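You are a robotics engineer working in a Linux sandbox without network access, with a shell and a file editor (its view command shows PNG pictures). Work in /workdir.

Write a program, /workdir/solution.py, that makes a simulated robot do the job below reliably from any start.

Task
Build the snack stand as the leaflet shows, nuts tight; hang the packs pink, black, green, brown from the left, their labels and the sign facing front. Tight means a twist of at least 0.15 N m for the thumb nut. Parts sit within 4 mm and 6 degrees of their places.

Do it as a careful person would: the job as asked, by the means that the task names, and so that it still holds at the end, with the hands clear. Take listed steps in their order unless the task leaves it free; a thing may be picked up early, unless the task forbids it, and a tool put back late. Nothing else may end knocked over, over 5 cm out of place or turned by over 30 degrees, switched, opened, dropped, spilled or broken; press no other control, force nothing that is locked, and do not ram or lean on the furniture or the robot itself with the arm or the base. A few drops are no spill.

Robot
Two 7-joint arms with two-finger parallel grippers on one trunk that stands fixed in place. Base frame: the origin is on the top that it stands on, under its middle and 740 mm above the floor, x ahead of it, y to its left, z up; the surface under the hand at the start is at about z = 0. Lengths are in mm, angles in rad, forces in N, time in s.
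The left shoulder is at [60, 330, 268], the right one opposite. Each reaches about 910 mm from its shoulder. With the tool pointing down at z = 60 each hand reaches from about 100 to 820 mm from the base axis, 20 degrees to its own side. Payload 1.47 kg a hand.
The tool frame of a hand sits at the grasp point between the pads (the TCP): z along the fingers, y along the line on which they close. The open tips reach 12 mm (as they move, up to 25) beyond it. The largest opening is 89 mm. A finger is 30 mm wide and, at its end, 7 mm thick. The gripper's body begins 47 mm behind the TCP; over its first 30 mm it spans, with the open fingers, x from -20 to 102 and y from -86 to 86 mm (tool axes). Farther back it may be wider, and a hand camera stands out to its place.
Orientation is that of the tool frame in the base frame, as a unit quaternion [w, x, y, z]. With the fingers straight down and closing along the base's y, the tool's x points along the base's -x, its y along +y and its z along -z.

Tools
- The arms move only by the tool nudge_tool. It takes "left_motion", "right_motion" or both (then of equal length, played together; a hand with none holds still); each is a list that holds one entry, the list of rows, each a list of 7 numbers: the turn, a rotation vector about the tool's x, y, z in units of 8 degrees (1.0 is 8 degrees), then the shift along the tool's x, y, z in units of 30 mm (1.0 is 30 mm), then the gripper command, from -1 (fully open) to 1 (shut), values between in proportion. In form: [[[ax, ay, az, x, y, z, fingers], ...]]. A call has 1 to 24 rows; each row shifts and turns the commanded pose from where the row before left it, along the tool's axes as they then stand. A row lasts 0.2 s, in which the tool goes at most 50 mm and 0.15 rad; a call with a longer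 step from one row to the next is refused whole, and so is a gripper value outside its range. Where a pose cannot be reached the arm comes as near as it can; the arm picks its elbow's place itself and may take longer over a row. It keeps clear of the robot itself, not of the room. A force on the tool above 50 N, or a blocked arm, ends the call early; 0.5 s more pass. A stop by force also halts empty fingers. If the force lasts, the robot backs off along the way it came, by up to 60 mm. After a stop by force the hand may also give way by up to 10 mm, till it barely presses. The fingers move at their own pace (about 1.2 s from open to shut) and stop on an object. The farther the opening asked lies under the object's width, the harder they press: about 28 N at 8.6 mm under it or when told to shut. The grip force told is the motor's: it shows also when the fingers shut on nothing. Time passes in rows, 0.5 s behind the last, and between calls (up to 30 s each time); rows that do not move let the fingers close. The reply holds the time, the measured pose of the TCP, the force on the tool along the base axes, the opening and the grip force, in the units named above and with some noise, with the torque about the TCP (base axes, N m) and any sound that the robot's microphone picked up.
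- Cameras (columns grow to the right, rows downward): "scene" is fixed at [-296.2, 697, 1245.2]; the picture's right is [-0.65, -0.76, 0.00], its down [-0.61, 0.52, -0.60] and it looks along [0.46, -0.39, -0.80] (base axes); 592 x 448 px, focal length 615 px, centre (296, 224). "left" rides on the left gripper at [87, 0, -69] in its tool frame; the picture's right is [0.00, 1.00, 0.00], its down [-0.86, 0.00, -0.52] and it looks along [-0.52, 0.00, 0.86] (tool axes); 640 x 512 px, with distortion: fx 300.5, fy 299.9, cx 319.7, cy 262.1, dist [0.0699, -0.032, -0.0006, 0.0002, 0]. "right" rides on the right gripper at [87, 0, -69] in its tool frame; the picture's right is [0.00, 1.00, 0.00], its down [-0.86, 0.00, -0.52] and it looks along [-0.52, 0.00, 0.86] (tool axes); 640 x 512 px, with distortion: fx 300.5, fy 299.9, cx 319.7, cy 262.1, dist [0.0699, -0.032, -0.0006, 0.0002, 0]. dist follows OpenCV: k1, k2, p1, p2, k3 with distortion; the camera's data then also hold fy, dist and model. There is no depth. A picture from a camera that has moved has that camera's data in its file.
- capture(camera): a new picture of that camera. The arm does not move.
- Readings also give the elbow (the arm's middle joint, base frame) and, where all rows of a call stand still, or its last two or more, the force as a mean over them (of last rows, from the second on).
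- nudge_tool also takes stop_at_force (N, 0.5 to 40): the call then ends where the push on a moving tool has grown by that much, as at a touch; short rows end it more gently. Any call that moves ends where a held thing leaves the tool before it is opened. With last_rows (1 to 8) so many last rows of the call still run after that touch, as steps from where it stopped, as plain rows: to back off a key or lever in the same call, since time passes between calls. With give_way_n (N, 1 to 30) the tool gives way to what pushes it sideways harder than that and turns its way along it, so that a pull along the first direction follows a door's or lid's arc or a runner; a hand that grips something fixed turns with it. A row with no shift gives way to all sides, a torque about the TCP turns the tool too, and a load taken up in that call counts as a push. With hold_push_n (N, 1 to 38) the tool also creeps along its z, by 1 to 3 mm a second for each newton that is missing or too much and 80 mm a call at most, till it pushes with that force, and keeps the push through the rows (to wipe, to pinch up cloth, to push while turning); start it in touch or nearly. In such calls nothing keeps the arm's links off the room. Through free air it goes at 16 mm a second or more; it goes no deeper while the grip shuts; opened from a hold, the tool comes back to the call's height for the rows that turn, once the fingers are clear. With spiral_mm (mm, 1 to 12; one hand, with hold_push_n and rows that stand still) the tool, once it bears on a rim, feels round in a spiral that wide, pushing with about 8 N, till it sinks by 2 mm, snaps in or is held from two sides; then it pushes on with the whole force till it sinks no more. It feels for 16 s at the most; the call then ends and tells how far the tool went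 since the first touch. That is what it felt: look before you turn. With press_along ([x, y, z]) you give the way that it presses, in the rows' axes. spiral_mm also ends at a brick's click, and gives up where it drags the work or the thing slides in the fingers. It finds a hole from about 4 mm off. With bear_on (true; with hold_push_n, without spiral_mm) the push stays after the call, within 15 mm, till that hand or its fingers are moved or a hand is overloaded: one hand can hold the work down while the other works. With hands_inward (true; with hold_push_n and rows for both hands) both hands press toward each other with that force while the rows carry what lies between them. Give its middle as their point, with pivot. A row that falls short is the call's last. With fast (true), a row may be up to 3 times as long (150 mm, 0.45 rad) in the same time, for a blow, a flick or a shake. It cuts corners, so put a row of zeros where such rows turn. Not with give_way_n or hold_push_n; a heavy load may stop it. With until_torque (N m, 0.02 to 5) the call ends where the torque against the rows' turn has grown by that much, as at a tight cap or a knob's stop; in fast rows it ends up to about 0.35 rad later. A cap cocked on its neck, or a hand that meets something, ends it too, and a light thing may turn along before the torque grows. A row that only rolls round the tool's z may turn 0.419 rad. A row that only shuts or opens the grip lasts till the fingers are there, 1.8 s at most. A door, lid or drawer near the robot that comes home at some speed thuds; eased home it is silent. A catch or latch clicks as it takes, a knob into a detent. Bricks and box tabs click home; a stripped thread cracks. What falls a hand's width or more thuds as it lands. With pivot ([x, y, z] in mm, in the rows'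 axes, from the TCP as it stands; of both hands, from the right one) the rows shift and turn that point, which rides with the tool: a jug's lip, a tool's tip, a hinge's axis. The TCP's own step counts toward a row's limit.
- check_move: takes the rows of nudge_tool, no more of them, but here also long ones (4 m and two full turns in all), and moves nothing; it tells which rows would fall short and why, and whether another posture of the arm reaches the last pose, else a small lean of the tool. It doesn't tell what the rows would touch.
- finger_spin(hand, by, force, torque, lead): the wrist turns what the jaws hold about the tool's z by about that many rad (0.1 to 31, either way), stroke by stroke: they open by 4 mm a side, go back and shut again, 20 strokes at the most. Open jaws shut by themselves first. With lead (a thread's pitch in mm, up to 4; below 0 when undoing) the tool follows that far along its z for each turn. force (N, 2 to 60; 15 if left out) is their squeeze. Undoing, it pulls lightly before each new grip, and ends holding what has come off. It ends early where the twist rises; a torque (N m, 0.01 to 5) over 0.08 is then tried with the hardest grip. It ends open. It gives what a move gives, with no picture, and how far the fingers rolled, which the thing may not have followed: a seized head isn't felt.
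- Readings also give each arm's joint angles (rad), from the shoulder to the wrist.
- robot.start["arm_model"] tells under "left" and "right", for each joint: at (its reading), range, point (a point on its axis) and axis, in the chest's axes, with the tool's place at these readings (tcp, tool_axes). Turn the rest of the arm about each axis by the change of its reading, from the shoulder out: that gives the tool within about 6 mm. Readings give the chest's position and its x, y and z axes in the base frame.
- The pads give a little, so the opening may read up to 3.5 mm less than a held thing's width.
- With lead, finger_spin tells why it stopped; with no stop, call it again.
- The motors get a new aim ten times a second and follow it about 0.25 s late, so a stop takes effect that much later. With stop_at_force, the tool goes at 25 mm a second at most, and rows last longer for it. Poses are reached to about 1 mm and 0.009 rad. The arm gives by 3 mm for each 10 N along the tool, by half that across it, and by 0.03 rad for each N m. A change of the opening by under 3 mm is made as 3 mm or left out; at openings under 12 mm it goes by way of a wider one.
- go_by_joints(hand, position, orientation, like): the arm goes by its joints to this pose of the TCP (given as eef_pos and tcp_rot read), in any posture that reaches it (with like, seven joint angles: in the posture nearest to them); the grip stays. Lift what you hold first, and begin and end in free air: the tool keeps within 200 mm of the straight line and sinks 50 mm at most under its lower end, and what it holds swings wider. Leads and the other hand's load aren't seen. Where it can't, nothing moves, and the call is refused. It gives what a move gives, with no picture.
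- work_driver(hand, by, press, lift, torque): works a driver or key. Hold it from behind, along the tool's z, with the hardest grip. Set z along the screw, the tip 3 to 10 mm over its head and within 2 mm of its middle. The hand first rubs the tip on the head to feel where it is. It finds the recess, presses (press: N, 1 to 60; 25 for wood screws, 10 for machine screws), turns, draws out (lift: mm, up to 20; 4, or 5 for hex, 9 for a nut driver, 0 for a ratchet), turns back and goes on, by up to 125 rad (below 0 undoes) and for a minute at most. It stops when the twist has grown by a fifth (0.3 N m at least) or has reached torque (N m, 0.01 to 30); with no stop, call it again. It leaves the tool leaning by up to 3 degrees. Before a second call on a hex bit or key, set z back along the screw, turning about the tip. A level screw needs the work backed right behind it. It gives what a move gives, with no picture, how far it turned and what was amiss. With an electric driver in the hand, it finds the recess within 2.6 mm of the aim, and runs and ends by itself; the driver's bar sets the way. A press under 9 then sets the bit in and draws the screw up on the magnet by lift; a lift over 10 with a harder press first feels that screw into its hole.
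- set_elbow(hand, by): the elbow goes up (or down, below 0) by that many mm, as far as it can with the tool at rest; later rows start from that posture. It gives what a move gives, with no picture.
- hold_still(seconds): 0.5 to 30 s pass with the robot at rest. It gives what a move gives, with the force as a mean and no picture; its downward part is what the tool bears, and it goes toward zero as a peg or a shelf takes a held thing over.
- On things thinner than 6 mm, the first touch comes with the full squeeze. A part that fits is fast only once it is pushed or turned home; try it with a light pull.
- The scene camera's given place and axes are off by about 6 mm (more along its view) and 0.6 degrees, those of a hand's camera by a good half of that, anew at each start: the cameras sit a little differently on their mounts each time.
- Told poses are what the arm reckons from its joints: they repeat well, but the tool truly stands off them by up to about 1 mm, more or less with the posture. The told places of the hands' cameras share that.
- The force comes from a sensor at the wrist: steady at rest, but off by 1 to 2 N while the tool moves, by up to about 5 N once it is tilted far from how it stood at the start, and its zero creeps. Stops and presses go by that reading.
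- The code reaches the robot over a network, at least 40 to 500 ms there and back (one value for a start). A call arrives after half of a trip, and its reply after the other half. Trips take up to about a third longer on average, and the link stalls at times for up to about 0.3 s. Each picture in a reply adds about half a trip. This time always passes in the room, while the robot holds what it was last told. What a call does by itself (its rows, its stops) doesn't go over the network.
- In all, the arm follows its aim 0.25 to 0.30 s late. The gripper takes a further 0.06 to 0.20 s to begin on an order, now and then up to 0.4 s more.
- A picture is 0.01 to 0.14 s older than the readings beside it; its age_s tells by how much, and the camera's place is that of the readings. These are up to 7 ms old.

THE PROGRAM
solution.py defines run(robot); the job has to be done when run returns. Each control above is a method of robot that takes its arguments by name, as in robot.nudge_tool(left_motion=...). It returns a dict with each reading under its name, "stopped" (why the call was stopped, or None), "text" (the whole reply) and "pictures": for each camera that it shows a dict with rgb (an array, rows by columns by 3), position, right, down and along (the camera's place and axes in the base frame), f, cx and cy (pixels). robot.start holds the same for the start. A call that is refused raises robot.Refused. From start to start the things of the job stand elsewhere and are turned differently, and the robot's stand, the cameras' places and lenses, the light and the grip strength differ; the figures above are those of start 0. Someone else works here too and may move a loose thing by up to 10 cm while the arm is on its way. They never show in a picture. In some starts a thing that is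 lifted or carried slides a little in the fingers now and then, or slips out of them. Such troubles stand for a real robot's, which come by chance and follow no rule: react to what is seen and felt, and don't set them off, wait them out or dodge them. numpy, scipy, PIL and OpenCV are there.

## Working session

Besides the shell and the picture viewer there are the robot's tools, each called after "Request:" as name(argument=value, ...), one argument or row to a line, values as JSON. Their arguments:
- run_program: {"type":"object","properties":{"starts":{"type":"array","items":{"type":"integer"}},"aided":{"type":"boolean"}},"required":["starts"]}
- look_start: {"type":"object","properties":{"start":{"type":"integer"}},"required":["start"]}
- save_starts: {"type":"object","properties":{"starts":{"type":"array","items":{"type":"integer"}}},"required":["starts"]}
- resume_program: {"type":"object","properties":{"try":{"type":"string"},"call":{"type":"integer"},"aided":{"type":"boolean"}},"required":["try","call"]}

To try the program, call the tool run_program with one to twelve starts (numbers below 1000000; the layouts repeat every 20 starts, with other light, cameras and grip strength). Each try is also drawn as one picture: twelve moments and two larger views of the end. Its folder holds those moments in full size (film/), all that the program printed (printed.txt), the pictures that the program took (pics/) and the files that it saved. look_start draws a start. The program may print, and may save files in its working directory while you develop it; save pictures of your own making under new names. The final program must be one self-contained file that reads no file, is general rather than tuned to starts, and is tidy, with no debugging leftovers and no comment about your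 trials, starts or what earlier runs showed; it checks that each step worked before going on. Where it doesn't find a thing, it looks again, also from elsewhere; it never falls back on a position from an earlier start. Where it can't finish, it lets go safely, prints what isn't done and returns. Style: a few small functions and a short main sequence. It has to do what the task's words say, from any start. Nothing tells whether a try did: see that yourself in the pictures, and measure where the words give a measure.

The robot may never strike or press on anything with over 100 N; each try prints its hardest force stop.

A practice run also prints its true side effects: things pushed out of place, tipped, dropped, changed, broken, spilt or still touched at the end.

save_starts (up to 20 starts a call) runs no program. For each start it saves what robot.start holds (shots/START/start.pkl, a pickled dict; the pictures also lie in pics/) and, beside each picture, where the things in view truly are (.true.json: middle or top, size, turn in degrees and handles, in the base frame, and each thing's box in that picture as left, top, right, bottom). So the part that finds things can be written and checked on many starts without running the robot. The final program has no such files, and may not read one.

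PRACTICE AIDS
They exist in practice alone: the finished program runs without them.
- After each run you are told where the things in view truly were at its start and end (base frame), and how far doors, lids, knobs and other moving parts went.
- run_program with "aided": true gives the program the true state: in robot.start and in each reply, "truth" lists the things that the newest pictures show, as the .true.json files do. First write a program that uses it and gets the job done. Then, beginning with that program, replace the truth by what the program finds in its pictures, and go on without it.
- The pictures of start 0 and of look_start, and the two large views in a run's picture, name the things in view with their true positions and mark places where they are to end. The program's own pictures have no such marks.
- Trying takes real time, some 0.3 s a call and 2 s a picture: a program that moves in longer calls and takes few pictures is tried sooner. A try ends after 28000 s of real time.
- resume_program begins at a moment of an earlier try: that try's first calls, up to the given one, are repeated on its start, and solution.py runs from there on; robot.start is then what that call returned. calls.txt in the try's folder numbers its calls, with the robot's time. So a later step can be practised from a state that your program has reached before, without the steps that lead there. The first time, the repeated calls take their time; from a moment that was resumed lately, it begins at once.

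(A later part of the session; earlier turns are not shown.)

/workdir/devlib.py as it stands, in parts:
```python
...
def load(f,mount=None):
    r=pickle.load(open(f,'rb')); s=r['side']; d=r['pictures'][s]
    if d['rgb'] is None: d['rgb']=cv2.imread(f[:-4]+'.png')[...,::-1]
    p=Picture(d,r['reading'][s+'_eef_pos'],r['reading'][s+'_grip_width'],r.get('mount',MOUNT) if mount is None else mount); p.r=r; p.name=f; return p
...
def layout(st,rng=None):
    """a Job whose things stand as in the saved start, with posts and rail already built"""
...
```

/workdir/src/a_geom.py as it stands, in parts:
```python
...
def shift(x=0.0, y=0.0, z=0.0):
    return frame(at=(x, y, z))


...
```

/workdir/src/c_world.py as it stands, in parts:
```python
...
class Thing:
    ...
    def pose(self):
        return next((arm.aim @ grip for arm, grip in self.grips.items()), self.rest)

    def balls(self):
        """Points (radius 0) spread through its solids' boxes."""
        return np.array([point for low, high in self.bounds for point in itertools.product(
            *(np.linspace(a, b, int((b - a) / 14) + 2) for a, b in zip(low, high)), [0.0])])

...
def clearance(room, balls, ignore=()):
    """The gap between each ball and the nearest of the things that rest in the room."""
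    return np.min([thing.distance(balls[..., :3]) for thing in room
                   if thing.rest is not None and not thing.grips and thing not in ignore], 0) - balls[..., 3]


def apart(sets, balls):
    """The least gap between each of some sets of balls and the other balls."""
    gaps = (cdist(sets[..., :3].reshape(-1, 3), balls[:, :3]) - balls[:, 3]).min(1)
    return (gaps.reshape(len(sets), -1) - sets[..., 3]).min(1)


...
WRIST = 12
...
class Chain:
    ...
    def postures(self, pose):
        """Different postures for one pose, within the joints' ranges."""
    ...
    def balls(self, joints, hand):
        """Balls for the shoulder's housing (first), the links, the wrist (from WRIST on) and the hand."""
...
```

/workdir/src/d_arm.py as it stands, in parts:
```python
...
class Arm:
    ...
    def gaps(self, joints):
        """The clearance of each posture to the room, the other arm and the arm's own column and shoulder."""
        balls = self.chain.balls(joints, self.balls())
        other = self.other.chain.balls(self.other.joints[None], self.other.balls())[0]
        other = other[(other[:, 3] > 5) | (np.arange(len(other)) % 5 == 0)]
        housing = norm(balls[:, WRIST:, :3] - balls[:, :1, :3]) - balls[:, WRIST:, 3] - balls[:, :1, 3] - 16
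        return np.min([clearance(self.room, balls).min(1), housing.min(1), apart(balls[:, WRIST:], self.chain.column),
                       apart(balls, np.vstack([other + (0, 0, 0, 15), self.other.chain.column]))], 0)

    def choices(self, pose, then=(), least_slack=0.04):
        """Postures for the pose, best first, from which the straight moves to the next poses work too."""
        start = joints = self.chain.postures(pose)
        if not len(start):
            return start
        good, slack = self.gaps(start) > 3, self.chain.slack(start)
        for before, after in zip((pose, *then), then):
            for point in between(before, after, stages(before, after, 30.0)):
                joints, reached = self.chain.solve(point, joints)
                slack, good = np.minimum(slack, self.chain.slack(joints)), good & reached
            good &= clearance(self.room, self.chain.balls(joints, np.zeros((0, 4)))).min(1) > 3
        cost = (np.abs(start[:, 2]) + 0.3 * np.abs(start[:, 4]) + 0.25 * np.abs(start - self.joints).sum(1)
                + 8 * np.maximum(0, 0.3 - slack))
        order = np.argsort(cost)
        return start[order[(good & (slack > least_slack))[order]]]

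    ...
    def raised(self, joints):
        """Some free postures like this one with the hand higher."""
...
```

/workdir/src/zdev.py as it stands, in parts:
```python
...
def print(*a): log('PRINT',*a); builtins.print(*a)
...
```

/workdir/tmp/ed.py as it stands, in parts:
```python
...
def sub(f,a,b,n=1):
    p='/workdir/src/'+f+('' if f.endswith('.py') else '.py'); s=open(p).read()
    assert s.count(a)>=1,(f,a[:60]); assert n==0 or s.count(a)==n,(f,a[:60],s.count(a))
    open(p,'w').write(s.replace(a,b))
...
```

```bash
cd /workdir && cat src/f_parts.py src/zdev.py devlib.py build.py exp.py
```

```text
# ---------------------------------------------------------------- the parts (x to the back, y to the left, z up)

SOCKETS = [shift(22.5, y, 36) for y in (190, -190)]
HOLES = [shift(0, y, 0) for y in (190, -190)]
NOTCHES = [shift(0, y, 2.7) for y in (129, 43, -43, -129)]
SLOT = shift(20.55, 0, 8)
POST_STANDS = [shift(0, y, 4) for y in (32, -32)]

SOCKET = [("any", [disc(0, 0, 0, 13)]), ("dark", [disc(0, 0, 0.1, 8.1)])]
BASE = [("teak", [box(-55, 55, -215, 215, 0, 22)]), ("dark", mirrored(disc(22.5, 190, 36, 8.1)))]
BOARD = [("pine", [box(-246, 21, -65, 65, 0, 4), box(-21, 21, -65, 65, 4, 30), box(-67, -61, -60, 60, 4, 30),
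                   box(-142, -136, -60, 60, 4, 30)])]
STUD = joined(rod((0, 0, 172), (0, 0, 190.5), 3), disc(0, 0, 193, 2.1))
POST = [("any", [rod((0, 0, 0), (0, 0, 172), 8), STUD]), ("any", [disc(0, 0, 172.1, 8)])]
RAIL_BLOCKS = [box(-2.9, 2.9, -34, 34, 0, 28)] + mirrored(
    box(-2.9, 2.9, 52, 120, 0, 28), box(-2.9, 2.9, 138, 170, 0, 28), box(-13.8, 13.8, 170, 205.8, 0, 8),
    box(15.4, 25.7, 148, 166, 0, 30), box(2.9, 15.4, 148, 166, 0, 8))
RAIL = [("white", [box(-2.9, 2.9, -170, 170, 0, 22), *RAIL_BLOCKS]), ("light", [lid(block) for block in RAIL_BLOCKS]),
        ("dark", mirrored(disc(0, 190, 8.1, 3.4)))]
SIGN = [("orange", [box(-2, 2, -161, 161, 0, 90)])]
NUT = [("dark", [rod((0, 0, 0), (0, 0, 12), 12.8)]), ("black", [disc(0, 0, 12.1, 3)])]
CHEEK = joined(box(3.7, 7.3, -8.3, 8.3, 3, 19.3), box(5.6, 7.3, -8.3, 8.3, 0, 19.3))
PRONG = [rod((-7.3, 0, 7.9), (-41, 0, 7.9), 1.4, 10), rod((-41, 0, 7.9), (-50, 0, 14.2), 1.4, 10)]
HOOK = [("red", [box(-7.3, 7.3, -8.3, 8.3, 19.3, 30.6)] + mirrored(CHEEK, flip=(-1, 1, 1))), ("any", PRONG)]
LEAFLET = [("white", [box(0, 3, -210, 210, 0, 297)])]
WALLS = [(None, [box(-200, 900, -900, 900, -100, 0), box(680, 900, -900, 900, 0, 1200), box(430, 900, -900, 900, 730, 1200),
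                 box(-65, 60, -55, 55, 0, 130), box(-60, 40, -35, 35, 0, 800), box(-80, 160, -70, 70, 760, 1100)])]


def pack_shape(paint):
    """A pack, from the middle of the hole in its header."""
    return [(paint, [box(-1.5, 1.5, -37.7, 37.7, -21, 11.5)]), ("any", [rod((-0.1, 0, 0), (0.1, 0, 0), 6.7)]),
            (None, [joined(box(-1, 1, -37, 37, -133, -23), box(-17, 17, -30, 30, -125, -60))])]
# development wrappers: logging + picture dumps + checkpoints
import pickle,builtins,time,os,traceback
np.set_printoptions(precision=3,suppress=True,linewidth=200)
_log=open('log.txt','w')
def log(*a,**k): builtins.print(*a,**k,file=_log,flush=True)
def print(*a): log('PRINT',*a); builtins.print(*a)
def show(T): return f"{T[:3,3].round(1)} y{yaw_of(T):.1f} z{T[:3,2].round(3)[:2]}"
def note(*a): log('    *',*[show(x) if np.shape(x)==(4,4) else round(float(x),2) if isinstance(x,(float,np.floating)) else x for x in a])
_N=[0]; CAP=[2500]
_call=Arm.call
def call(self,control,**kw):
    if self.reading['t']>CAP[0]: raise RuntimeError('dev time cap')
    _N[0]+=1
    try: s=_call(self,control,**kw)
    except self.robot.Refused as e:
        _N[0]-=1; log('   REFUSED',control,np.round(kw.get('position',[]),0),np.round(kw.get('like',[]),2),str(e)[:300]); raise
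    o={k:v for k,v in kw.items() if k not in('left_motion','right_motion','position','orientation','like','hand')}
    r=self.reading; _TRUTH.append((_N[0],r.get('truth')))
    extra=[l for l in r['text'].split('\n') if not l.startswith(('t:','left_','right_','chest','left joints','right joints','stopped'))]
    for a in [self]+[self.other]*(self.other.side+'_motion' in kw):
        T=a.pose; n=len(kw.get(a.side+'_motion',[[]])[0])
        log(f"  #{_N[0]} {a.side[0]} {control[:5]}{n or ''} t{r['t']} p{T[:3,3].round(1)} y{yaw_of(T@DOWN):.1f} z{T[:3,2].round(3)[:2]} w{a.width}/{r[a.side+'_gripper_force']:.0f} F{a.force} M{a.torque}",(str(a.joints.round(1))+('' if np.abs(a.joints-kw['like']).max()<0.15 else ' UNLIKE '+str(np.round(kw['like'],1)))) if control[:2]=='go' else '',o or '',(s or '')[:170],' | '.join(extra)[:300])
    return s
Arm.call=call
_TRUTH=[]
_cap=Arm.capture
class _Spy:
    def __init__(s,robot): s.robot=robot
    def capture(s,**k): s.r=s.robot.capture(**k); return s.r
def capture(self,name=None):
    _N[0]+=1
    robot=self.robot; self.robot=spy=_Spy(robot); p=_cap(self); self.robot=robot
    r=dict(spy.r); data=dict(r['pictures'][self.side]); r['pictures']={self.side:data}; p.truth=r.get('truth')
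    r['side']=self.side; r['reading']={k:v for k,v in self.reading.items() if k not in('pictures','text','truth','arm_model')}; r['mount']=self.mount; r['aim']=self.aim
    r['things']=[(t.name,t.pose,{a.side:g for a,g in t.grips.items()}) for t in self.room]; r['other']=(self.other.pose,self.other.width)
    name=name or '%03d%s'%(_N[0],self.side[0]); p.name=name
    cv2.imwrite(name+'.png',data['rgb'][...,::-1]); data['rgb']=None
    pickle.dump(r,open(name+'.pkl','wb')); log(f'  #{_N[0]} picture',name)
    return p
Arm.capture=capture
def checkpoint(job,name):
    log(f'== {name} after call {_N[0]} t{job.left.reading["t"]} cpu{time.process_time():.0f}')
    pickle.dump(dict(n=_N[0],things=[(t.rest,{a.side:g for a,g in t.grips.items()}) for t in job.room],arms={a.side:(a.aim,a.asked,a.mount) for a in(job.left,job.right)},model=job.left.reading['arm_model'],fitted=[getattr(t,'fitted',None) for t in job.room],extra=[{k:getattr(t,k) for k in('origin','goal','misses') if hasattr(t,k)} for t in job.room],narrow=[a.narrowest for a in job.arms],reading={k:v for k,v in job.left.reading.items() if k not in('pictures','truth')},
        pictures=[getattr(p,'name',None) for p in getattr(job,'pictures',[])],dir=getattr(job,'picdir',os.getcwd())),open(f'state_{name}.pkl','wb'))
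def restore(robot,run,name):
    s=pickle.load(open(f'/workdir/runs/{run}/state_{name}.pkl','rb'))
    class R: start={**s['reading'],**robot.start}; Refused=robot.Refused
    job=Job(R); _N[0]=s['n']
    for a in(job.left,job.right): a.robot=robot; a.aim,a.asked,a.mount=s['arms'][a.side]
    for t,(rest,g) in zip(job.room,s['things']): t.rest=rest; t.grips={getattr(job,k):v for k,v in g.items()}
    for t,f in zip(job.room,s.get('fitted',())): t.fitted=f
    for t,e in zip(job.room,s.get('extra',())): t.__dict__.update(e)
    for a,n in zip(job.arms,s.get('narrow',())): a.narrowest=n
    if 'extra' not in s and name not in('survey','posts'):
        for t in job.posts+[job.rail]: t.fitted=True
    job.surveys=1
    return job

def drive(robot,run=None,name=None,first=0,last=99):
    """runs steps first..last, from a checkpoint if given"""
    if run: job=restore(robot,run,name)
    else: job=Job(robot)
    for k,(step,*args) in enumerate(steps(job)):
        if first<=k<=last:
            persist(job,step,*args)
    withdraw(job); checkpoint(job,'end')
    return job

_persist=persist
def persist(job,step,part,*a):
    k=next(k for k,s in enumerate(steps(job)) if s[0] is step and s[1] is part)
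    log(f'-- step {k} {step.__name__}')
    try: _persist(job,step,part,*a)
    except Exception: log(traceback.format_exc()); raise
    checkpoint(job,f's{k+1}')
_survey=survey
def survey(job):
    first=not job.surveys; _survey(job)
    if first: checkpoint(job,'s0')
import pickle,glob,sys,json,os,time
for f in sorted(glob.glob('/workdir/src/[a-y]_*.py')): exec(compile(open(f).read(),f,'exec'))
np.set_printoptions(precision=2,suppress=True,linewidth=170)
def load(f,mount=None):
    r=pickle.load(open(f,'rb')); s=r['side']; d=r['pictures'][s]
    if d['rgb'] is None: d['rgb']=cv2.imread(f[:-4]+'.png')[...,::-1]
    p=Picture(d,r['reading'][s+'_eef_pos'],r['reading'][s+'_grip_width'],r.get('mount',MOUNT) if mount is None else mount); p.r=r; p.name=f; return p
def truth(st):
    th={}
    for c in ['scene','left','right']:
        for t in json.load(open(f'/workdir/shots/{st%20}/pics/000_{c}.true.json'))['things']: th[(t['name'],tuple(t['centre']))]=t
    return list(th.values())
SET=sorted(glob.glob('/workdir/runs/012_start*'))
def rtruth(run,name): return sorted([t for t in json.load(open(run+'/truth.json')) if name in t['name']],key=lambda t:t['centre'][1])
def surveypics(run,s):
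    m=load(run+('/posts_0.pkl' if s=='l' else '/endr_0.pkl')).r['mount']
    return [load(f'{run}/{s}{k}.pkl',m) for k in range(3)]
def crop(p,at,half,sc,dots=(),img=None):
    c=p.pixels(np.array(at,float)); h=np.broadcast_to(half,2); M=np.array([[-sc,0,sc*(c[0]+h[0])],[0,-sc,sc*(c[1]+h[1])]])
    im=cv2.warpAffine(p.rgb if img is None else img,M,(int(2*h[0]*sc),int(2*h[1]*sc)),flags=cv2.INTER_CUBIC)
    for pts,col in dots:
        if len(pts):
            for u,v in p.pixels(pts)@M[:,:2].T+M[:,2]: cv2.circle(im,(int(u*4),int(v*4)),4,col,-1,cv2.LINE_AA,2)
    return im
def sheet(ims,cols,out='/workdir/tmp/a.png'):
    h=max(i.shape[0] for i in ims); w=max(i.shape[1] for i in ims); W=np.zeros((h*((len(ims)+cols-1)//cols),w*cols,3),np.uint8)
    for k,i in enumerate(ims): W[k//cols*h:k//cols*h+i.shape[0],k%cols*w:k%cols*w+i.shape[1]]=i if i.ndim==3 else i[...,None]
    cv2.imwrite(out,W[...,::-1])
def over(p,thing,pose,at,half,sc,spacing=2.5):
    shape=thing if isinstance(thing,Thing) else Thing("x",thing)
    return crop(p,apply(pose,at),half,sc,[(apply(pose,pts),(0,255,255) if k%2==0 else (0,255,0)) for k,(paint,pts,n) in enumerate(visible_outline(shape,pose,p,spacing))])
def tpose(t,z=0): return flat((*t['centre'][:2],z),t['yaw']+90)
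def show(T): return f"{T[:3,3].round(1)} yaw {yaw_of(T):.1f} z{T[:3,2].round(3)[:2]}"
def note(*a): pass
class _R: start=pickle.load(open('/workdir/shots/0/start.pkl','rb')); Refused=KeyError
def loadj(run,n,job=None):
    """picture number n of a run with the job's state at that time"""
    f=glob.glob(f'/workdir/runs/{run}/{n:03d}?.pkl')[0]; p=load(f); r=p.r; job=job or Job(_R)
    for t,(name,pose,g) in zip(job.room,r['things']): t.rest=pose; t.grips={}; t.g=g
    p.screens+=[(t,t.rest,t.solids) for t in job.room if t.rest is not None and t.shape[0][0]]+[(None,r['other'][0],finger_solids(r['other'][1]))]
    p.here=frame(r['aim'][:3,:3],p.tool[:3,3]); p.job=job
    return p
def verbose():
    global note
    def note(*a): print('    *',*[show(x) if np.shape(x)==(4,4) else round(float(x),2) if isinstance(x,(float,np.floating)) else x for x in a])
WALL={0:-594,1:-638,2:-740,3:-633,4:-638,5:-585,6:-585,7:-586,8:-687,9:-587,10:-583,11:-635,12:-586,13:-576,14:-640,15:-584,16:-693,17:-643,18:-695,19:-542}
def layout(st,rng=None):
    """a Job whose things stand as in the saved start, with posts and rail already built"""
    class R: start=pickle.load(open(f'/workdir/shots/{st}/start.pkl','rb')); Refused=KeyError
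    job=Job(R); T=truth(st); g=lambda n:[t for t in T if n in t['name']]
    job.base.rest=tpose(g('stand base')[0]); 
    ps=g('post'); job.board.rest=flat(np.mean([p['centre'] for p in ps],0)*(1,1,0),wrap(2*(ps[0]['yaw']+90))/2)
    job.sign.rest=tpose(g('stand sign')[0],5); job.clutter.rest=shift(z=58)
    job.leaflet.rest=flat((job.board.rest[0,3]+60,job.board.rest[1,3]+20,6))@turn(Y,30)
    for p,S in zip(job.posts,SOCKETS): p.rest=job.base.rest@S@shift(z=-30)
    job.rail.rest=job.base.rest@shift(22.5,0,178)
    for p,n in zip(job.packs,('pink','spiral','green','chocolate')):
        if g(n): p.rest=tpose(g(n)[0],136.5); p.rest=flat(p.rest[:3,3],wrap(2*yaw_of(p.rest))/2)
    job.side_wall.rest=shift(y=WALL[st]+float(os.environ.get('WALL',25)))
    for p,t in zip(job.nuts,g('nut')): p.rest=flat(t['centre'])@shift(z=-6)
    for p,t in zip(job.hooks,g('hook')):
        z=t['centre'][2]; lie=np.eye(4) if t['tilt']<45 else turn(Y,90) if z>25 else turn(X,90*(1 if rng is None else rng.choice([-1,1])))
        for _ in range(20):
            yaw=t['yaw']+90 if rng is None or z in(26,27) else rng.uniform(0,360)
            p.rest=flat(t['centre'],yaw)@lie@shift(22,0,-15.3)
            if clearance([job.board]+job.hooks,placed(p.rest,p.balls())+(0,0,3,0),[p]).min()>-1: break
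    for a in (job.left,job.right):
        side=np.sign(a.chain.points[0][1]); P=pointing((160,330*side,600),-120*side); q=a.chain.postures(P); q=q[np.abs(q[:,2]).argmin()]
        a.reading[a.side+'_joint angles']=q
    return job
def state(run,name):
    """the Job as it stood at a checkpoint of a run (offline)"""
    s=pickle.load(open(glob.glob(f'/workdir/runs/{run}*')[-1]+f'/state_{name}.pkl','rb'))
    class R: start={**_R.start,**s['reading']}; Refused=KeyError
    job=Job(R)
    for a in(job.left,job.right): a.aim,a.asked,a.mount=s['arms'][a.side]
    for t,(rest,g) in zip(job.room,s['things']): t.rest=rest; t.grips={getattr(job,k):v for k,v in g.items()}
    for t,f in zip(job.room,s.get('fitted',())): t.fitted=f
    return job
# build.py [dev]: solution.py from src (notes stripped); with dev: notes kept + logging wrappers
import glob,re,sys
dev=len(sys.argv)>1
s=''.join(open(f).read() for f in sorted(glob.glob('/workdir/src/[a-y]_*.py')))
if dev: s+='\n\n'+open('/workdir/src/zdev.py').read()+'\n'+open('/workdir/exp.py').read()
else: s=re.sub(r'^ *note\(.*\)\n','',s,flags=re.M); assert 'note(' not in s
open('/workdir/solution.py','w').write(s); compile(s,'solution.py','exec'); print(len(s.split('\n')),'lines',len(s),'chars')
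_run=run
def run(robot):
    try: _run(robot)
    except Exception as e:
        log(traceback.format_exc()); builtins.print('CRASH',repr(e)[:200])
```

```bash
cd /workdir && cat > tmp/t1.py <<'EOF'
from devlib import *
for st in (9,4,14):
    job=layout(st); r=pickle.load(open(f'/workdir/shots/{st}/start.pkl','rb'))
    job.clutter.rest=shift(z=202)
    for t in job.room[3:]: t.rest=None
    a=job.right; a.reading['right_joint angles']=r['right_joint angles']
    q=a.joints; print(st,q,a.pose[:3,3],r['right_elbow'], r['left_elbow'], r['left_joint angles'])
    b=a.chain.balls(q[None],a.balls())[0]
    print(np.c_[b[:15],clearance([job.walls],b[:15]),clearance([job.clutter],b[:15])].round())
    print(a.gaps(q[None]), len(a.raised(q)))
    print(a.chain.postures(a.pose).round(2), a.gaps(a.chain.postures(a.pose)).round())
EOF
./py tmp/t1.py; ls shots/9/pics; ls runs | tail -15
```

```text
9 [-1.61 -1.12  1.    2.26  0.87  1.67  2.24] [ 416.5 -365.3  258.4] [114.3, -80.0, 420.0] [125.1, 288.1, 556.1] [0.419, 0.087, 0.241, 1.696, -0.021, 1.36, -2.478]
[[ 135. -333.  268.   58.  210.    8.]
 [  64. -238.  312.   58.  146.   52.]
 [  67. -158.  350.   58.   68.   52.]
 [  69.  -92.  382.   58.    6.   52.]
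 [ 114.  -80.  420.   68.   18.   42.]
 [  78. -102.  469.   56.   21.   54.]
 [ 123. -135.  518.   42.   88.   68.]
 [ 185. -149.  536.   48.  136.   62.]
 [ 223. -122.  481.   52.  150.   58.]
 [ 274. -186.  490.   46.  232.   64.]
 [ 291. -263.  497.   44.  227.   66.]
 [ 322. -330.  505.   42.  208.   68.]
 [ 369. -305.  506.   58.  174.   52.]
 [ 417. -365.  489.   50.  192.   60.]
 [ 417. -365.  439.   44.  219.   66.]]
[6.37] 3
[[-1.22 -0.7   0.89  2.31  0.54  1.36  2.55]
 [-0.92 -0.53  0.69  2.33  0.35  1.26  2.73]
 [-0.74 -0.47  0.55  2.34  0.26  1.23  2.81]
 [-0.62 -0.45  0.45  2.34  0.2   1.22  2.86]
 [-0.4  -0.41  0.26  2.34  0.11  1.2   2.94]
 [-0.24 -0.4   0.13  2.34  0.05  1.2   3.  ]
 [-0.37 -0.41  0.23  2.34  0.1   1.2   2.95]
 [-0.16 -0.4   0.06  2.34  0.02  1.2   3.02]
 [ 0.66 -0.51 -0.64  2.33 -0.31  1.25 -2.96]
 [ 0.74 -0.54 -0.7   2.33 -0.36  1.26 -2.91]
 [ 0.93 -0.64 -0.83  2.32 -0.47  1.32 -2.81]
 [ 1.03 -0.71 -0.89  2.31 -0.55  1.36 -2.74]] [  8.   9.  11.  13.  19.  26.  21.  30.  17.   5. -23. -42.]
4 [-1.21 -0.37  0.78  2.2   0.28  1.22  2.58] [ 439.9 -456.1  260. ] [69.0, -250.1, 553.9] [196.1, 260.1, 522.8] [0.358, 0.37, 0.36, 1.473, -0.131, 1.323, -2.414]
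[[ 130. -303.  268.   58.  210.    8.]
 [  47. -295.  364.   58.  202.   52.]
 [  36. -265.  445.   58.  172.   52.]
 [  26. -240.  514.   58.  147.   52.]
 [  69. -249.  555.   68.  149.   42.]
 [  41. -306.  571.   56.  215.   54.]
 [  94. -352.  592.   42.  280.   68.]
 [ 159. -362.  605.   48.  251.   62.]
 [ 187. -298.  588.   52.  229.   58.]
 [ 252. -339.  560.   46.  200.   64.]
 [ 291. -405.  535.   44.  195.   66.]
 [ 339. -455.  510.   42.  196.   68.]
 [ 375. -416.  507.   58.  172.   52.]
 [ 439. -456.  490.   50.  190.   60.]
 [ 439. -456.  440.   44.  197.   66.]]
[8.] 3
[[-1.44 -0.48  0.96  2.19  0.41  1.26  2.47]
 [-1.14 -0.35  0.72  2.21  0.24  1.21  2.61]
 [-0.84 -0.29  0.46  2.21  0.14  1.19  2.7 ]
 [-0.75 -0.27  0.39  2.21  0.11  1.19  2.72]
 [-0.58 -0.26  0.24  2.21  0.07  1.18  2.76]
 [-0.62 -0.26  0.27  2.21  0.08  1.18  2.75]
 [-0.44 -0.25  0.11  2.21  0.03  1.18  2.79]
 [-0.23 -0.25 -0.08  2.21 -0.02  1.18  2.84]
 [-0.34 -0.25  0.01  2.21  0.    1.18  2.82]
 [-0.09 -0.26 -0.21  2.21 -0.06  1.18  2.87]
 [-0.   -0.27 -0.29  2.21 -0.08  1.18  2.89]
 [ 0.16 -0.28 -0.43  2.21 -0.13  1.19  2.93]
 [ 0.08 -0.27 -0.37  2.21 -0.1   1.18  2.91]
 [ 0.32 -0.31 -0.58  2.21 -0.18  1.2   2.97]
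 [ 0.24 -0.29 -0.51  2.21 -0.15  1.19  2.95]
 [ 0.45 -0.34 -0.69  2.21 -0.22  1.2   3.01]] [ 8.  8. 10. 11. 14. 13. 18. 26. 22. 33. 38. 42. 42. 42. 42. 42.]
14 [-1.17 -0.41  0.81  2.18  0.31  1.26  2.64] [ 445.9 -422.   271.5] [63.0, -238.0, 551.0] [183.0, 252.0, 528.1] [0.48, 0.337, 0.23, 1.532, -0.079, 1.281, -2.421]
[[ 129. -301.  268.   58.  210.    8.]
 [  44. -292.  362.   58.  199.   52.]
 [  30. -260.  443.   58.  167.   52.]
 [  19. -233.  510.   58.  140.   52.]
 [  62. -238.  551.   68.  136.   42.]
 [  38. -295.  570.   56.  204.   54.]
 [  93. -337.  594.   42.  265.   68.]
 [ 157. -342.  609.   48.  250.   62.]
 [ 182. -277.  590.   52.  217.   58.]
 [ 250. -315.  565.   46.  198.   64.]
 [ 294. -378.  543.   44.  187.   66.]
 [ 346. -426.  522.   42.  183.   68.]
 [ 379. -386.  519.   58.  159.   52.]
 [ 446. -422.  502.   50.  178.   60.]
 [ 446. -422.  452.   44.  190.   66.]]
[8.01] 2
[[-1.37 -0.52  0.95  2.17  0.43  1.31  2.53]
 [-1.35 -0.5   0.94  2.18  0.42  1.31  2.54]
 [-1.08 -0.38  0.73  2.19  0.26  1.25  2.68]
 [-1.05 -0.37  0.71  2.19  0.25  1.25  2.69]
 [-0.81 -0.31  0.51  2.19  0.16  1.23  2.77]
 [-0.75 -0.3   0.46  2.19  0.14  1.23  2.78]
 [-0.53 -0.28  0.27  2.19  0.08  1.22  2.84]
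 [-0.5  -0.28  0.24  2.19  0.07  1.22  2.85]
 [-0.25 -0.27  0.01  2.19  0.    1.22  2.9 ]
 [-0.37 -0.27  0.12  2.19  0.03  1.22  2.88]
 [-0.15 -0.27 -0.07  2.19 -0.02  1.22  2.92]
 [-0.   -0.28 -0.21  2.19 -0.06  1.22  2.96]
 [ 0.08 -0.28 -0.28  2.19 -0.08  1.22  2.98]
 [ 0.24 -0.3  -0.43  2.19 -0.13  1.22  3.02]
 [ 0.91 -0.52 -0.95  2.17 -0.43  1.31 -3.  ]] [ 8.  8.  8.  8. 10. 11. 15. 16. 26. 21. 30. 38. 42. 42. 36.]
000_left.json
000_left.png
000_left.true.json
000_right.json
000_right.png
000_right.true.json
000_scene.json
000_scene.png
000_scene.true.json
033_start174
033_start177
034_start181
034_start183
034_start184
034_start185
034_start189
034_start190
034_start193
034_start194
034_start195
034_start196
034_start198
034_start199
035_start14
```

View /workdir/shots/9/pics/000_scene.png

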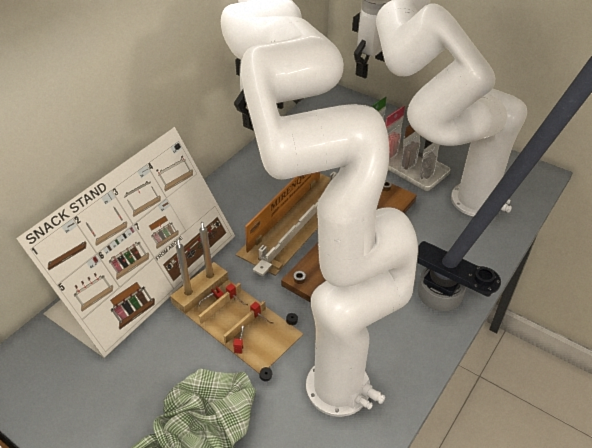

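```bash
cd /workdir && cat > tmp/e1.py <<'EOF'
from ed import *
sub('src/d_arm.py','''        return np.min([clearance(self.room, balls).min(1), housing.min(1), apart(balls[:, WRIST:], self.chain.column),''','''        return np.min([clearance(self.room, balls[:, 1:]).min(1), housing.min(1), apart(balls[:, WRIST:], self.chain.column),''')
sub('src/d_arm.py','''self.chain.balls(joints, np.zeros((0, 4)))).min(1) > 3''','''self.chain.balls(joints, np.zeros((0, 4)))[:, 1:]).min(1) > 3''')
sub('src/zdev.py','''    class R: start={**s['reading'],**robot.start}; Refused=robot.Refused''','''    class R: start={**s['reading'],**robot.start,'pictures':pickle.load(open('/workdir/shots/0/start.pkl','rb'))['pictures']}; Refused=robot.Refused''')
EOF
cat tmp/ed.py; PYTHONPATH=tmp python tmp/e1.py; time WALL=28 ./py dry.py -1 9 4 14
```

```text
import sys
def sub(f,a,b,n=1):
    p='/workdir/src/'+f+('' if f.endswith('.py') else '.py'); s=open(p).read()
    assert s.count(a)>=1,(f,a[:60]); assert n==0 or s.count(a)==n,(f,a[:60],s.count(a))
    open(p,'w').write(s.replace(a,b))
def between(f,start,end,b):
    p='/workdir/src/'+f+('' if f.endswith('.py') else '.py'); s=open(p).read(); i=s.index(start); j=s.index(end,i) if end else len(s)
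    open(p,'w').write(s[:i]+b+s[j:])
9 the right arm finds no free way back [1, 1, 1, 0, 0, 0] 
    from [ 417. -365.  259.] [-1.61 -1.12  1.    2.26  0.87  1.67  2.24] gap [6.] [('walls', 6), ('clutter', 8)] raised 3
    to [ 160. -330.  600.] z[-0.  0. -1.] postures 9 plain 8 choices 8 [-0.01 -0.65  0.    1.34  0.    2.45  1.04] [] raised 0
4 survey[1, 1, 1, 1, 1, 1, 2] [42, 8] [-0.4 -1.3 -0.   2.8  0.1  1.3  2.7] n16 wall-610 40s
14 survey[1, 1, 1, 1, 1, 1, 2] [42, 8] [-0.8 -1.5 -0.1  2.8  0.2  1.6  2.4] n19 wall-612 37sTraceback (most recent call last):
  File "/workdir/tmp/e1.py", line 2, in <module>
    sub('src/d_arm.py','''        return np.min([clearance(self.room, balls).min(1), housing.min(1), apart(balls[:, WRIST:], self.chain.column),''','''        return np.min([clearance(self.room, balls[:, 1:]).min(1), housing.min(1), apart(balls[:, WRIST:], self.chain.column),''')
    ~~~^^^^^^^^^^^^^^^^^^^^^^^^^^^^^^^^^^^^^^^^^^^^^^^^^^^^^^^^^^^^^^^^^^^^^^^^^^^^^^^^^^^^^^^^^^^^^^^^^^^^^^^^^^^^^^^^^^^^^^^^^^^^^^^^^^^^^^^^^^^^^^^^^^^^^^^^^^^^^^^^^^^^^^^^^^^^^^^^^^^^^^^^^^^^^^^^^^^^^^^^^^^^^^^^^^^^^^^^^^^^^^^^^^^^^^^^^^^^^^^^^^^^^^^^^^^^^^^^^^^^^^^^^^^^^^^^^
  File "/workdir/tmp/ed.py", line 3, in sub
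    p='/workdir/src/'+f+('' if f.endswith('.py') else '.py'); s=open(p).read()
                                                                ~~~~^^^
FileNotFoundError: [Errno 2] No such file or directory: '/workdir/src/src/d_arm.py'

real	5m59.136s
user	5m54.898s
sys	0m0.111s
```

```bash
cd /workdir && sed -i "s#'src/#'#" tmp/e1.py && PYTHONPATH=tmp python tmp/e1.py && (time WALL=28 ./py dry.py -1 9 > tmp/d9.txt 2>&1 & time WALL=28 ./py dry.py -1 4 14; wait; cat tmp/d9.txt)
```

```text
4 survey[1, 1, 1, 1, 1, 1, 2] [42, 42] [-0.4 -1.3 -0.   2.8  0.1  1.3  2.7] n14 wall-610 1s
14 survey[1, 1, 1, 1, 1, 1, 2] [42, 42] [-0.8 -1.5 -0.1  2.8  0.2  1.6  2.4] n11 wall-612 1s
9 survey[1, 1, 1, 1, 1, 1, 2] [42, 6] [-0.9 -1.2 -0.   2.7  0.4  1.6  1.7] n14 wall-559 1s
real	0m3.307s
user	0m2.594s
sys	0m0.133s

real	0m4.109s
user	0m6.299s
sys	0m0.295s
```

```bash
cd /workdir && time WALL=28 ./dryall -1,0,1,2,3,4,5,6,7,8,9,10,11,12,13,14,15 | cut -c1-420
```

```text
0 survey[1, 1, 1, 1, 1, 1, 2] [42, -13] [-0.8 -1.4 -0.   2.7  0.4  1.7  1.9] n11 wall-566 0:L0 14post 1:L0 8othe 2:L0 2sign 3:L-0 1wall slack0.09 4:L8 1rail slack0.05 5:L0 3rail 6:L-0 3rail 7:L0 3part slack0.06 8:L6 2part 9:L9 2part slack0.08 10:s0s0L0 2part 11:L-0 2rail slack0.05 12:L-10 2rail slack0.05 13:L-0 2rail 14:L-0 2rail 15:L0 16side 61s
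1 survey[1, 1, 1, 1, 1, 1, 2] [42, 42] [-0.9 -1.5 -0.   2.8  0.3  1.7  2.3] n11 wall-610 0:L-0 14post 1:L-0 31othe 2:L-0 11post v[1] 3:L8 -1rail slack0.04 4:L-0 1part slack0.07 5:L0 3rail 6:L-0 3rail 7:L0 2part slack0.04 8:L0 2part slack0.04 9:s0s0L0 1part slack0.08 10:L0 3rail 11:L-0 2rail 12:L-5 2rail slack0.07 13:L-0 2rail 14:L-0 2rail slack0.08 15:L0 42base 43s
2 survey[1, 1, 1, 1, 1, 1, 2] [42, 42] [-0.9 -1.1 -0.1  2.7  0.3  1.3  2.1] n14 wall-712 0:L-0 14post 1:L-0 42base 2:L0 2sign 3:L-0 2part 4:L-4 1part slack0.06 5:L0 3rail 6:L-0 3rail 7:L-0 0part 8:L0 3part 9:L0 3part 10:L0 1leaf 11:L-0 2rail 12:L-0 2rail 13:L-0 2rail 14:L-0 2rail 15:L0 42base 40s
3 survey[1, 1, 1, 1, 1, 1, 2] [42, 30] [-0.4 -1.5 -0.   2.8  0.1  1.5  2.7] n15 wall-605 0:L-0 14post slack0.09 1:L-0 42base 2:L0 1sign 3:L4 1part slack0.05 4:L-0 2part slack0.04 5:L0 3rail 6:L-0 3rail 7:L42 2wall 8:L0 3part 9:L0 2part 10:L0 2part 11:L-0 2rail 12:L-0 2rail slack0.08 13:L-0 2rail 14:L-0 2rail 15:L0 42base 30s
4 survey[1, 1, 1, 1, 1, 1, 2] [42, 42] [-0.4 -1.3 -0.   2.8  0.1  1.3  2.7] n14 wall-610 0:L0 14post 1:L0 42base 2:L0 2sign 3:L10 1part slack0.08 4:L-0 2part slack0.06 5:L0 3rail 6:L-0 3rail 7:L-0 2part 8:s0L-0 2part 9:L13 4rail slack0.06 10:L0 3part 11:L-0 2rail 12:L-0 2rail 13:L-0 2rail 14:L-0 2rail 15:L0 42base 35s
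5 survey[1, 1, 1, 1, 1, 1, 2] [42, -24] [-0.8 -1.3 -0.   2.7  0.4  1.6  1.9] n11 wall-557 0:L-0 14post 1:L-0 42base 2:L0 2sign 3:L-15 1part slack0.07 4:L8 1part slack0.07 5:L0 3rail 6:L-0 3rail 7:s0L45 2part slack0.04 8:L0 3part slack0.05 9:s0L0 2part 10:s0L0 2part 11:L-0 2rail 12:L-5 2rail slack0.04 13:L-0 2rail 14:L-0 2rail 15:L0 8side 77s
6 survey[1, 1, 1, 1, 1, 1, 2] [42, -22] [-0.9 -1.3 -0.   2.7  0.4  1.7  1.8] n11 wall-557 0:L0 14post 1:L0 42base 2:L0 2sign 3:L4 1part slack0.06 4:L8 1part slack0.04 5:L0 3rail 6:L-0 3rail 7:L0 2part slack0.06 8:L0 2part slack0.06 9:L0 3part 10:L0 2part 11:L-0 2rail 12:L15 2rail slack0.07 13:L-0 2rail 14:L-0 2rail 15:L0 42base 26s
7 survey[1, 1, 1, 1, 1, 1, 2] [41, -23] [-0.9 -1.3  0.   2.7  0.4  1.6  1.8] n11 wall-558 0:L-0 14post 1:L-0 30othe 2:L0 2sign 3:L24 2part slack0.05 4:L-24 1rail slack0.04 5:L0 3rail 6:L-0 3rail 7:L0 3part slack0.04 8:L0 2rail slack0.07 9:L0 3part 10:L-0 2leaf 11:L-0 2rail 12:L-10 2rail slack0.04 13:L-0 2rail 14:L-0 2rail 15:L0 8side 24s
8 survey[1, 1, 1, 1, 1, 1, 2] [42, 42] [-0.8 -1.3 -0.1  2.7  0.2  1.5  2.3] n11 wall-659 0:L-0 14post 1:L1 42base 2:L0 2sign 3:L-8 1part slack0.06 4:L4 1part slack0.04 5:L0 3rail 6:L-0 3rail 7:L0 3part 8:L0 2part 9:L-0 4rail 10:L0 2part 11:L-0 2rail 12:L-0 2rail 13:L-0 2rail 14:L-0 2rail 15:L0 42base 37s
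9 survey[1, 1, 1, 1, 1, 1, 2] [42, 6] [-0.9 -1.2 -0.   2.7  0.4  1.6  1.7] n14 wall-559 0:L0 14post 1:L0 36othe 2:L0 1sign 3:L-15 -2part slack0.09 4:L4 1part slack0.07 5:L0 3rail 6:L-0 3rail 7:L15 1rail slack0.05 8:L0 2part slack0.04 9:L0 2part 10:s7L40 2part 11:L-0 2rail 12:L-20 2rail slack0.07 13:L-0 2rail 14:L-0 2rail 15:L0 36side 30s
10 survey[1, 1, 1, 1, 1, 1, 2] [42, -17] [-0.8 -1.3 -0.1  2.7  0.3  1.7  1.8] n11 wall-555 0:L-0 14post 1:L-0 27othe 2:L0 1sign 3:L-0 1part slack0.09 4:L8 1part slack0.04 5:L0 3rail 6:L-0 3rail 7:L0 2part slack0.04 8:L0 2part slack0.05 9:L0 2part 10:L0 2part 11:L-0 2rail slack0.08 12:L20 2rail slack0.05 13:L-0 2rail 14:L-0 2rail slack0.08 15:L0 6side 21s
11 survey[1, 1, 1, 1, 1, 1, 2] [42, 42] [-0.5 -1.5 -0.1  2.8  0.2  1.5  2.6] n11 wall-607 0:L-0 14post 1:L-0 8othe 2:L0 1sign 3:L8 -1rail slack0.06 5:L0 3rail 6:L-0 3rail 7:L-15 2rail slack0.05 8:L0 3part 9:L0 2part 10:s0L0 2wall slack0.09 11:L-0 2rail 12:L-0 2rail slack0.04 13:L-0 2rail 14:L-0 2rail 15:L0 42base 37s
12 survey[1, 1, 1, 1, 1, 1, 2] [42, -15] [-0.5 -1.5  0.2  2.8  0.3  1.5  2.7] n13 wall-558 0:L0 14post 1:L0 42base 2:L0 2sign 3:L4 1part slack0.08 4:L4 1part slack0.06 5:L0 3rail 6:L-0 3rail 7:L0 3part 8:L0 3part 9:L0 3part 10:L0 3part 11:L-0 2rail 12:L-10 2rail slack0.04 13:L-0 2rail 14:L-0 2rail 15:L0 8side 28s
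13 survey[1, 1, 1, 1, 1, 1, 2] [42, -33] [-0.8 -1.3  0.   2.7  0.4  1.6  1.9] n13 wall-548 0:L-0 14post 1:L-0 38othe 2:L0 1sign 3:L8 0rail slack0.08 4:L8 1part slack0.05 5:L0 3rail 6:L-0 3rail 7:L0 3part slack0.04 8:L0 3part 9:L-0 2part 10:s0s0L-0 2part 11:L-0 2rail 12:L-10 2rail slack0.04 13:L-0 2rail 14:L-0 2rail 15:L0 25side 42s
14 survey[1, 1, 1, 1, 1, 1, 2] [42, 42] [-0.8 -1.5 -0.1  2.8  0.2  1.6  2.4] n11 wall-612 0:L-0 14post 1:L-0 42base 2:L-0 1sign v[1] 3:L8 1part slack0.06 4:L-8 1part slack0.07 5:L-0 3rail 6:L0 3rail 7:L1 1rail slack0.04 8:L0 4rail 9:L42 2wall 10:L0 3part 11:L-0 2rail 12:L-0 2rail slack0.04 13:L-0 1othe 14:L-0 2rail 15:L-0 26side 56s
15 survey[1, 1, 1, 1, 1, 1, 2] [42, -12] [-0.8 -1.3 -0.   2.7  0.4  1.6  1.9] n11 wall-556 0:L-0 14post 1:L-0 42base 2:L0 1sign 3:L4 1part slack0.07 4:L4 1part slack0.04 5:L0 3rail 6:L-0 3rail 7:L0 2part slack0.04 8:L0 4part 9:s0s0L0 2part 10:L-0 3rail slack0.09 11:L-0 2rail 12:L-5 2rail slack0.04 13:L-0 2rail 14:L-0 2rail 15:L0 34side 42s
16 survey[1, 1, 1, 1, 1, 1, 2] [42, 42] [-0.6 -1.2 -0.   2.7  0.2  1.3  2.4] n14 wall-665 0:L-0 14post 1:L-0 42base 2:L0 2sign 3:L-0 2part slack0.07 4:L4 1part 5:L0 3rail 6:L-0 3rail 7:L-0 3rail slack0.07 8:L0 2part 9:L0 2part 10:L0 2part 11:L-0 2rail 12:L-0 2rail 13:L-0 2rail 14:L-0 2rail 15:L0 42base 43s
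17 survey[1, 1, 1, 1, 1, 1, 2] [31, 42] [-0.4 -1.4 -0.   2.8  0.1  1.4  2.7] n13 wall-615 0:L0 14post 1:L0 42base 2:L-0 11post v[1] 3:L-0 1part slack0.07 4:L4 1part slack0.05 5:L0 3rail 6:L-0 3rail 7:L-1 2rail 8:L0 2part 9:L0 2part 10:L0 1leaf 11:L-0 2rail 12:L-0 2rail slack0.09 13:L-0 2rail 14:L-0 2rail 15:L0 42base 35s
18 survey[1, 1, 1, 1, 1, 1, 2] [42, 30] [-0.9 -1.2 -0.1  2.7  0.3  1.4  2.2] n13 wall-667 0:L0 14post 1:L-1 42base 2:L0 1sign 3:L0 2part 4:L4 1part slack0.04 5:L0 3rail 6:L-0 3rail 7:L-30 1rail 8:L0 2part 9:L0 2part 10:L0 2part 11:L-0 2rail 13:L-0 2rail 14:L-0 2rail 15:L0 42base 29s
19 survey[1, 1, 1, 1, 1, 1, 2] [42, 7] [-0.4 -1.5  0.3  2.8  0.4  1.5  2.8] n13 wall-514 0:L-0 14post 1:L-0 42base 2:L0 1sign 3:L12 2part slack0.08 4:L4 1part slack0.05 5:L0 3rail 6:L-0 3rail 7:L-0 3rail slack0.06 8:L0 3part 9:L5 1rail 10:L0 3part 11:L-0 2rail 12:L-0 2rail slack0.06 13:L-0 2rail 14:L-0 2rail 15:L0 21side 33s
real	6m43.971s
user	12m8.311s
sys	0m1.195s
```

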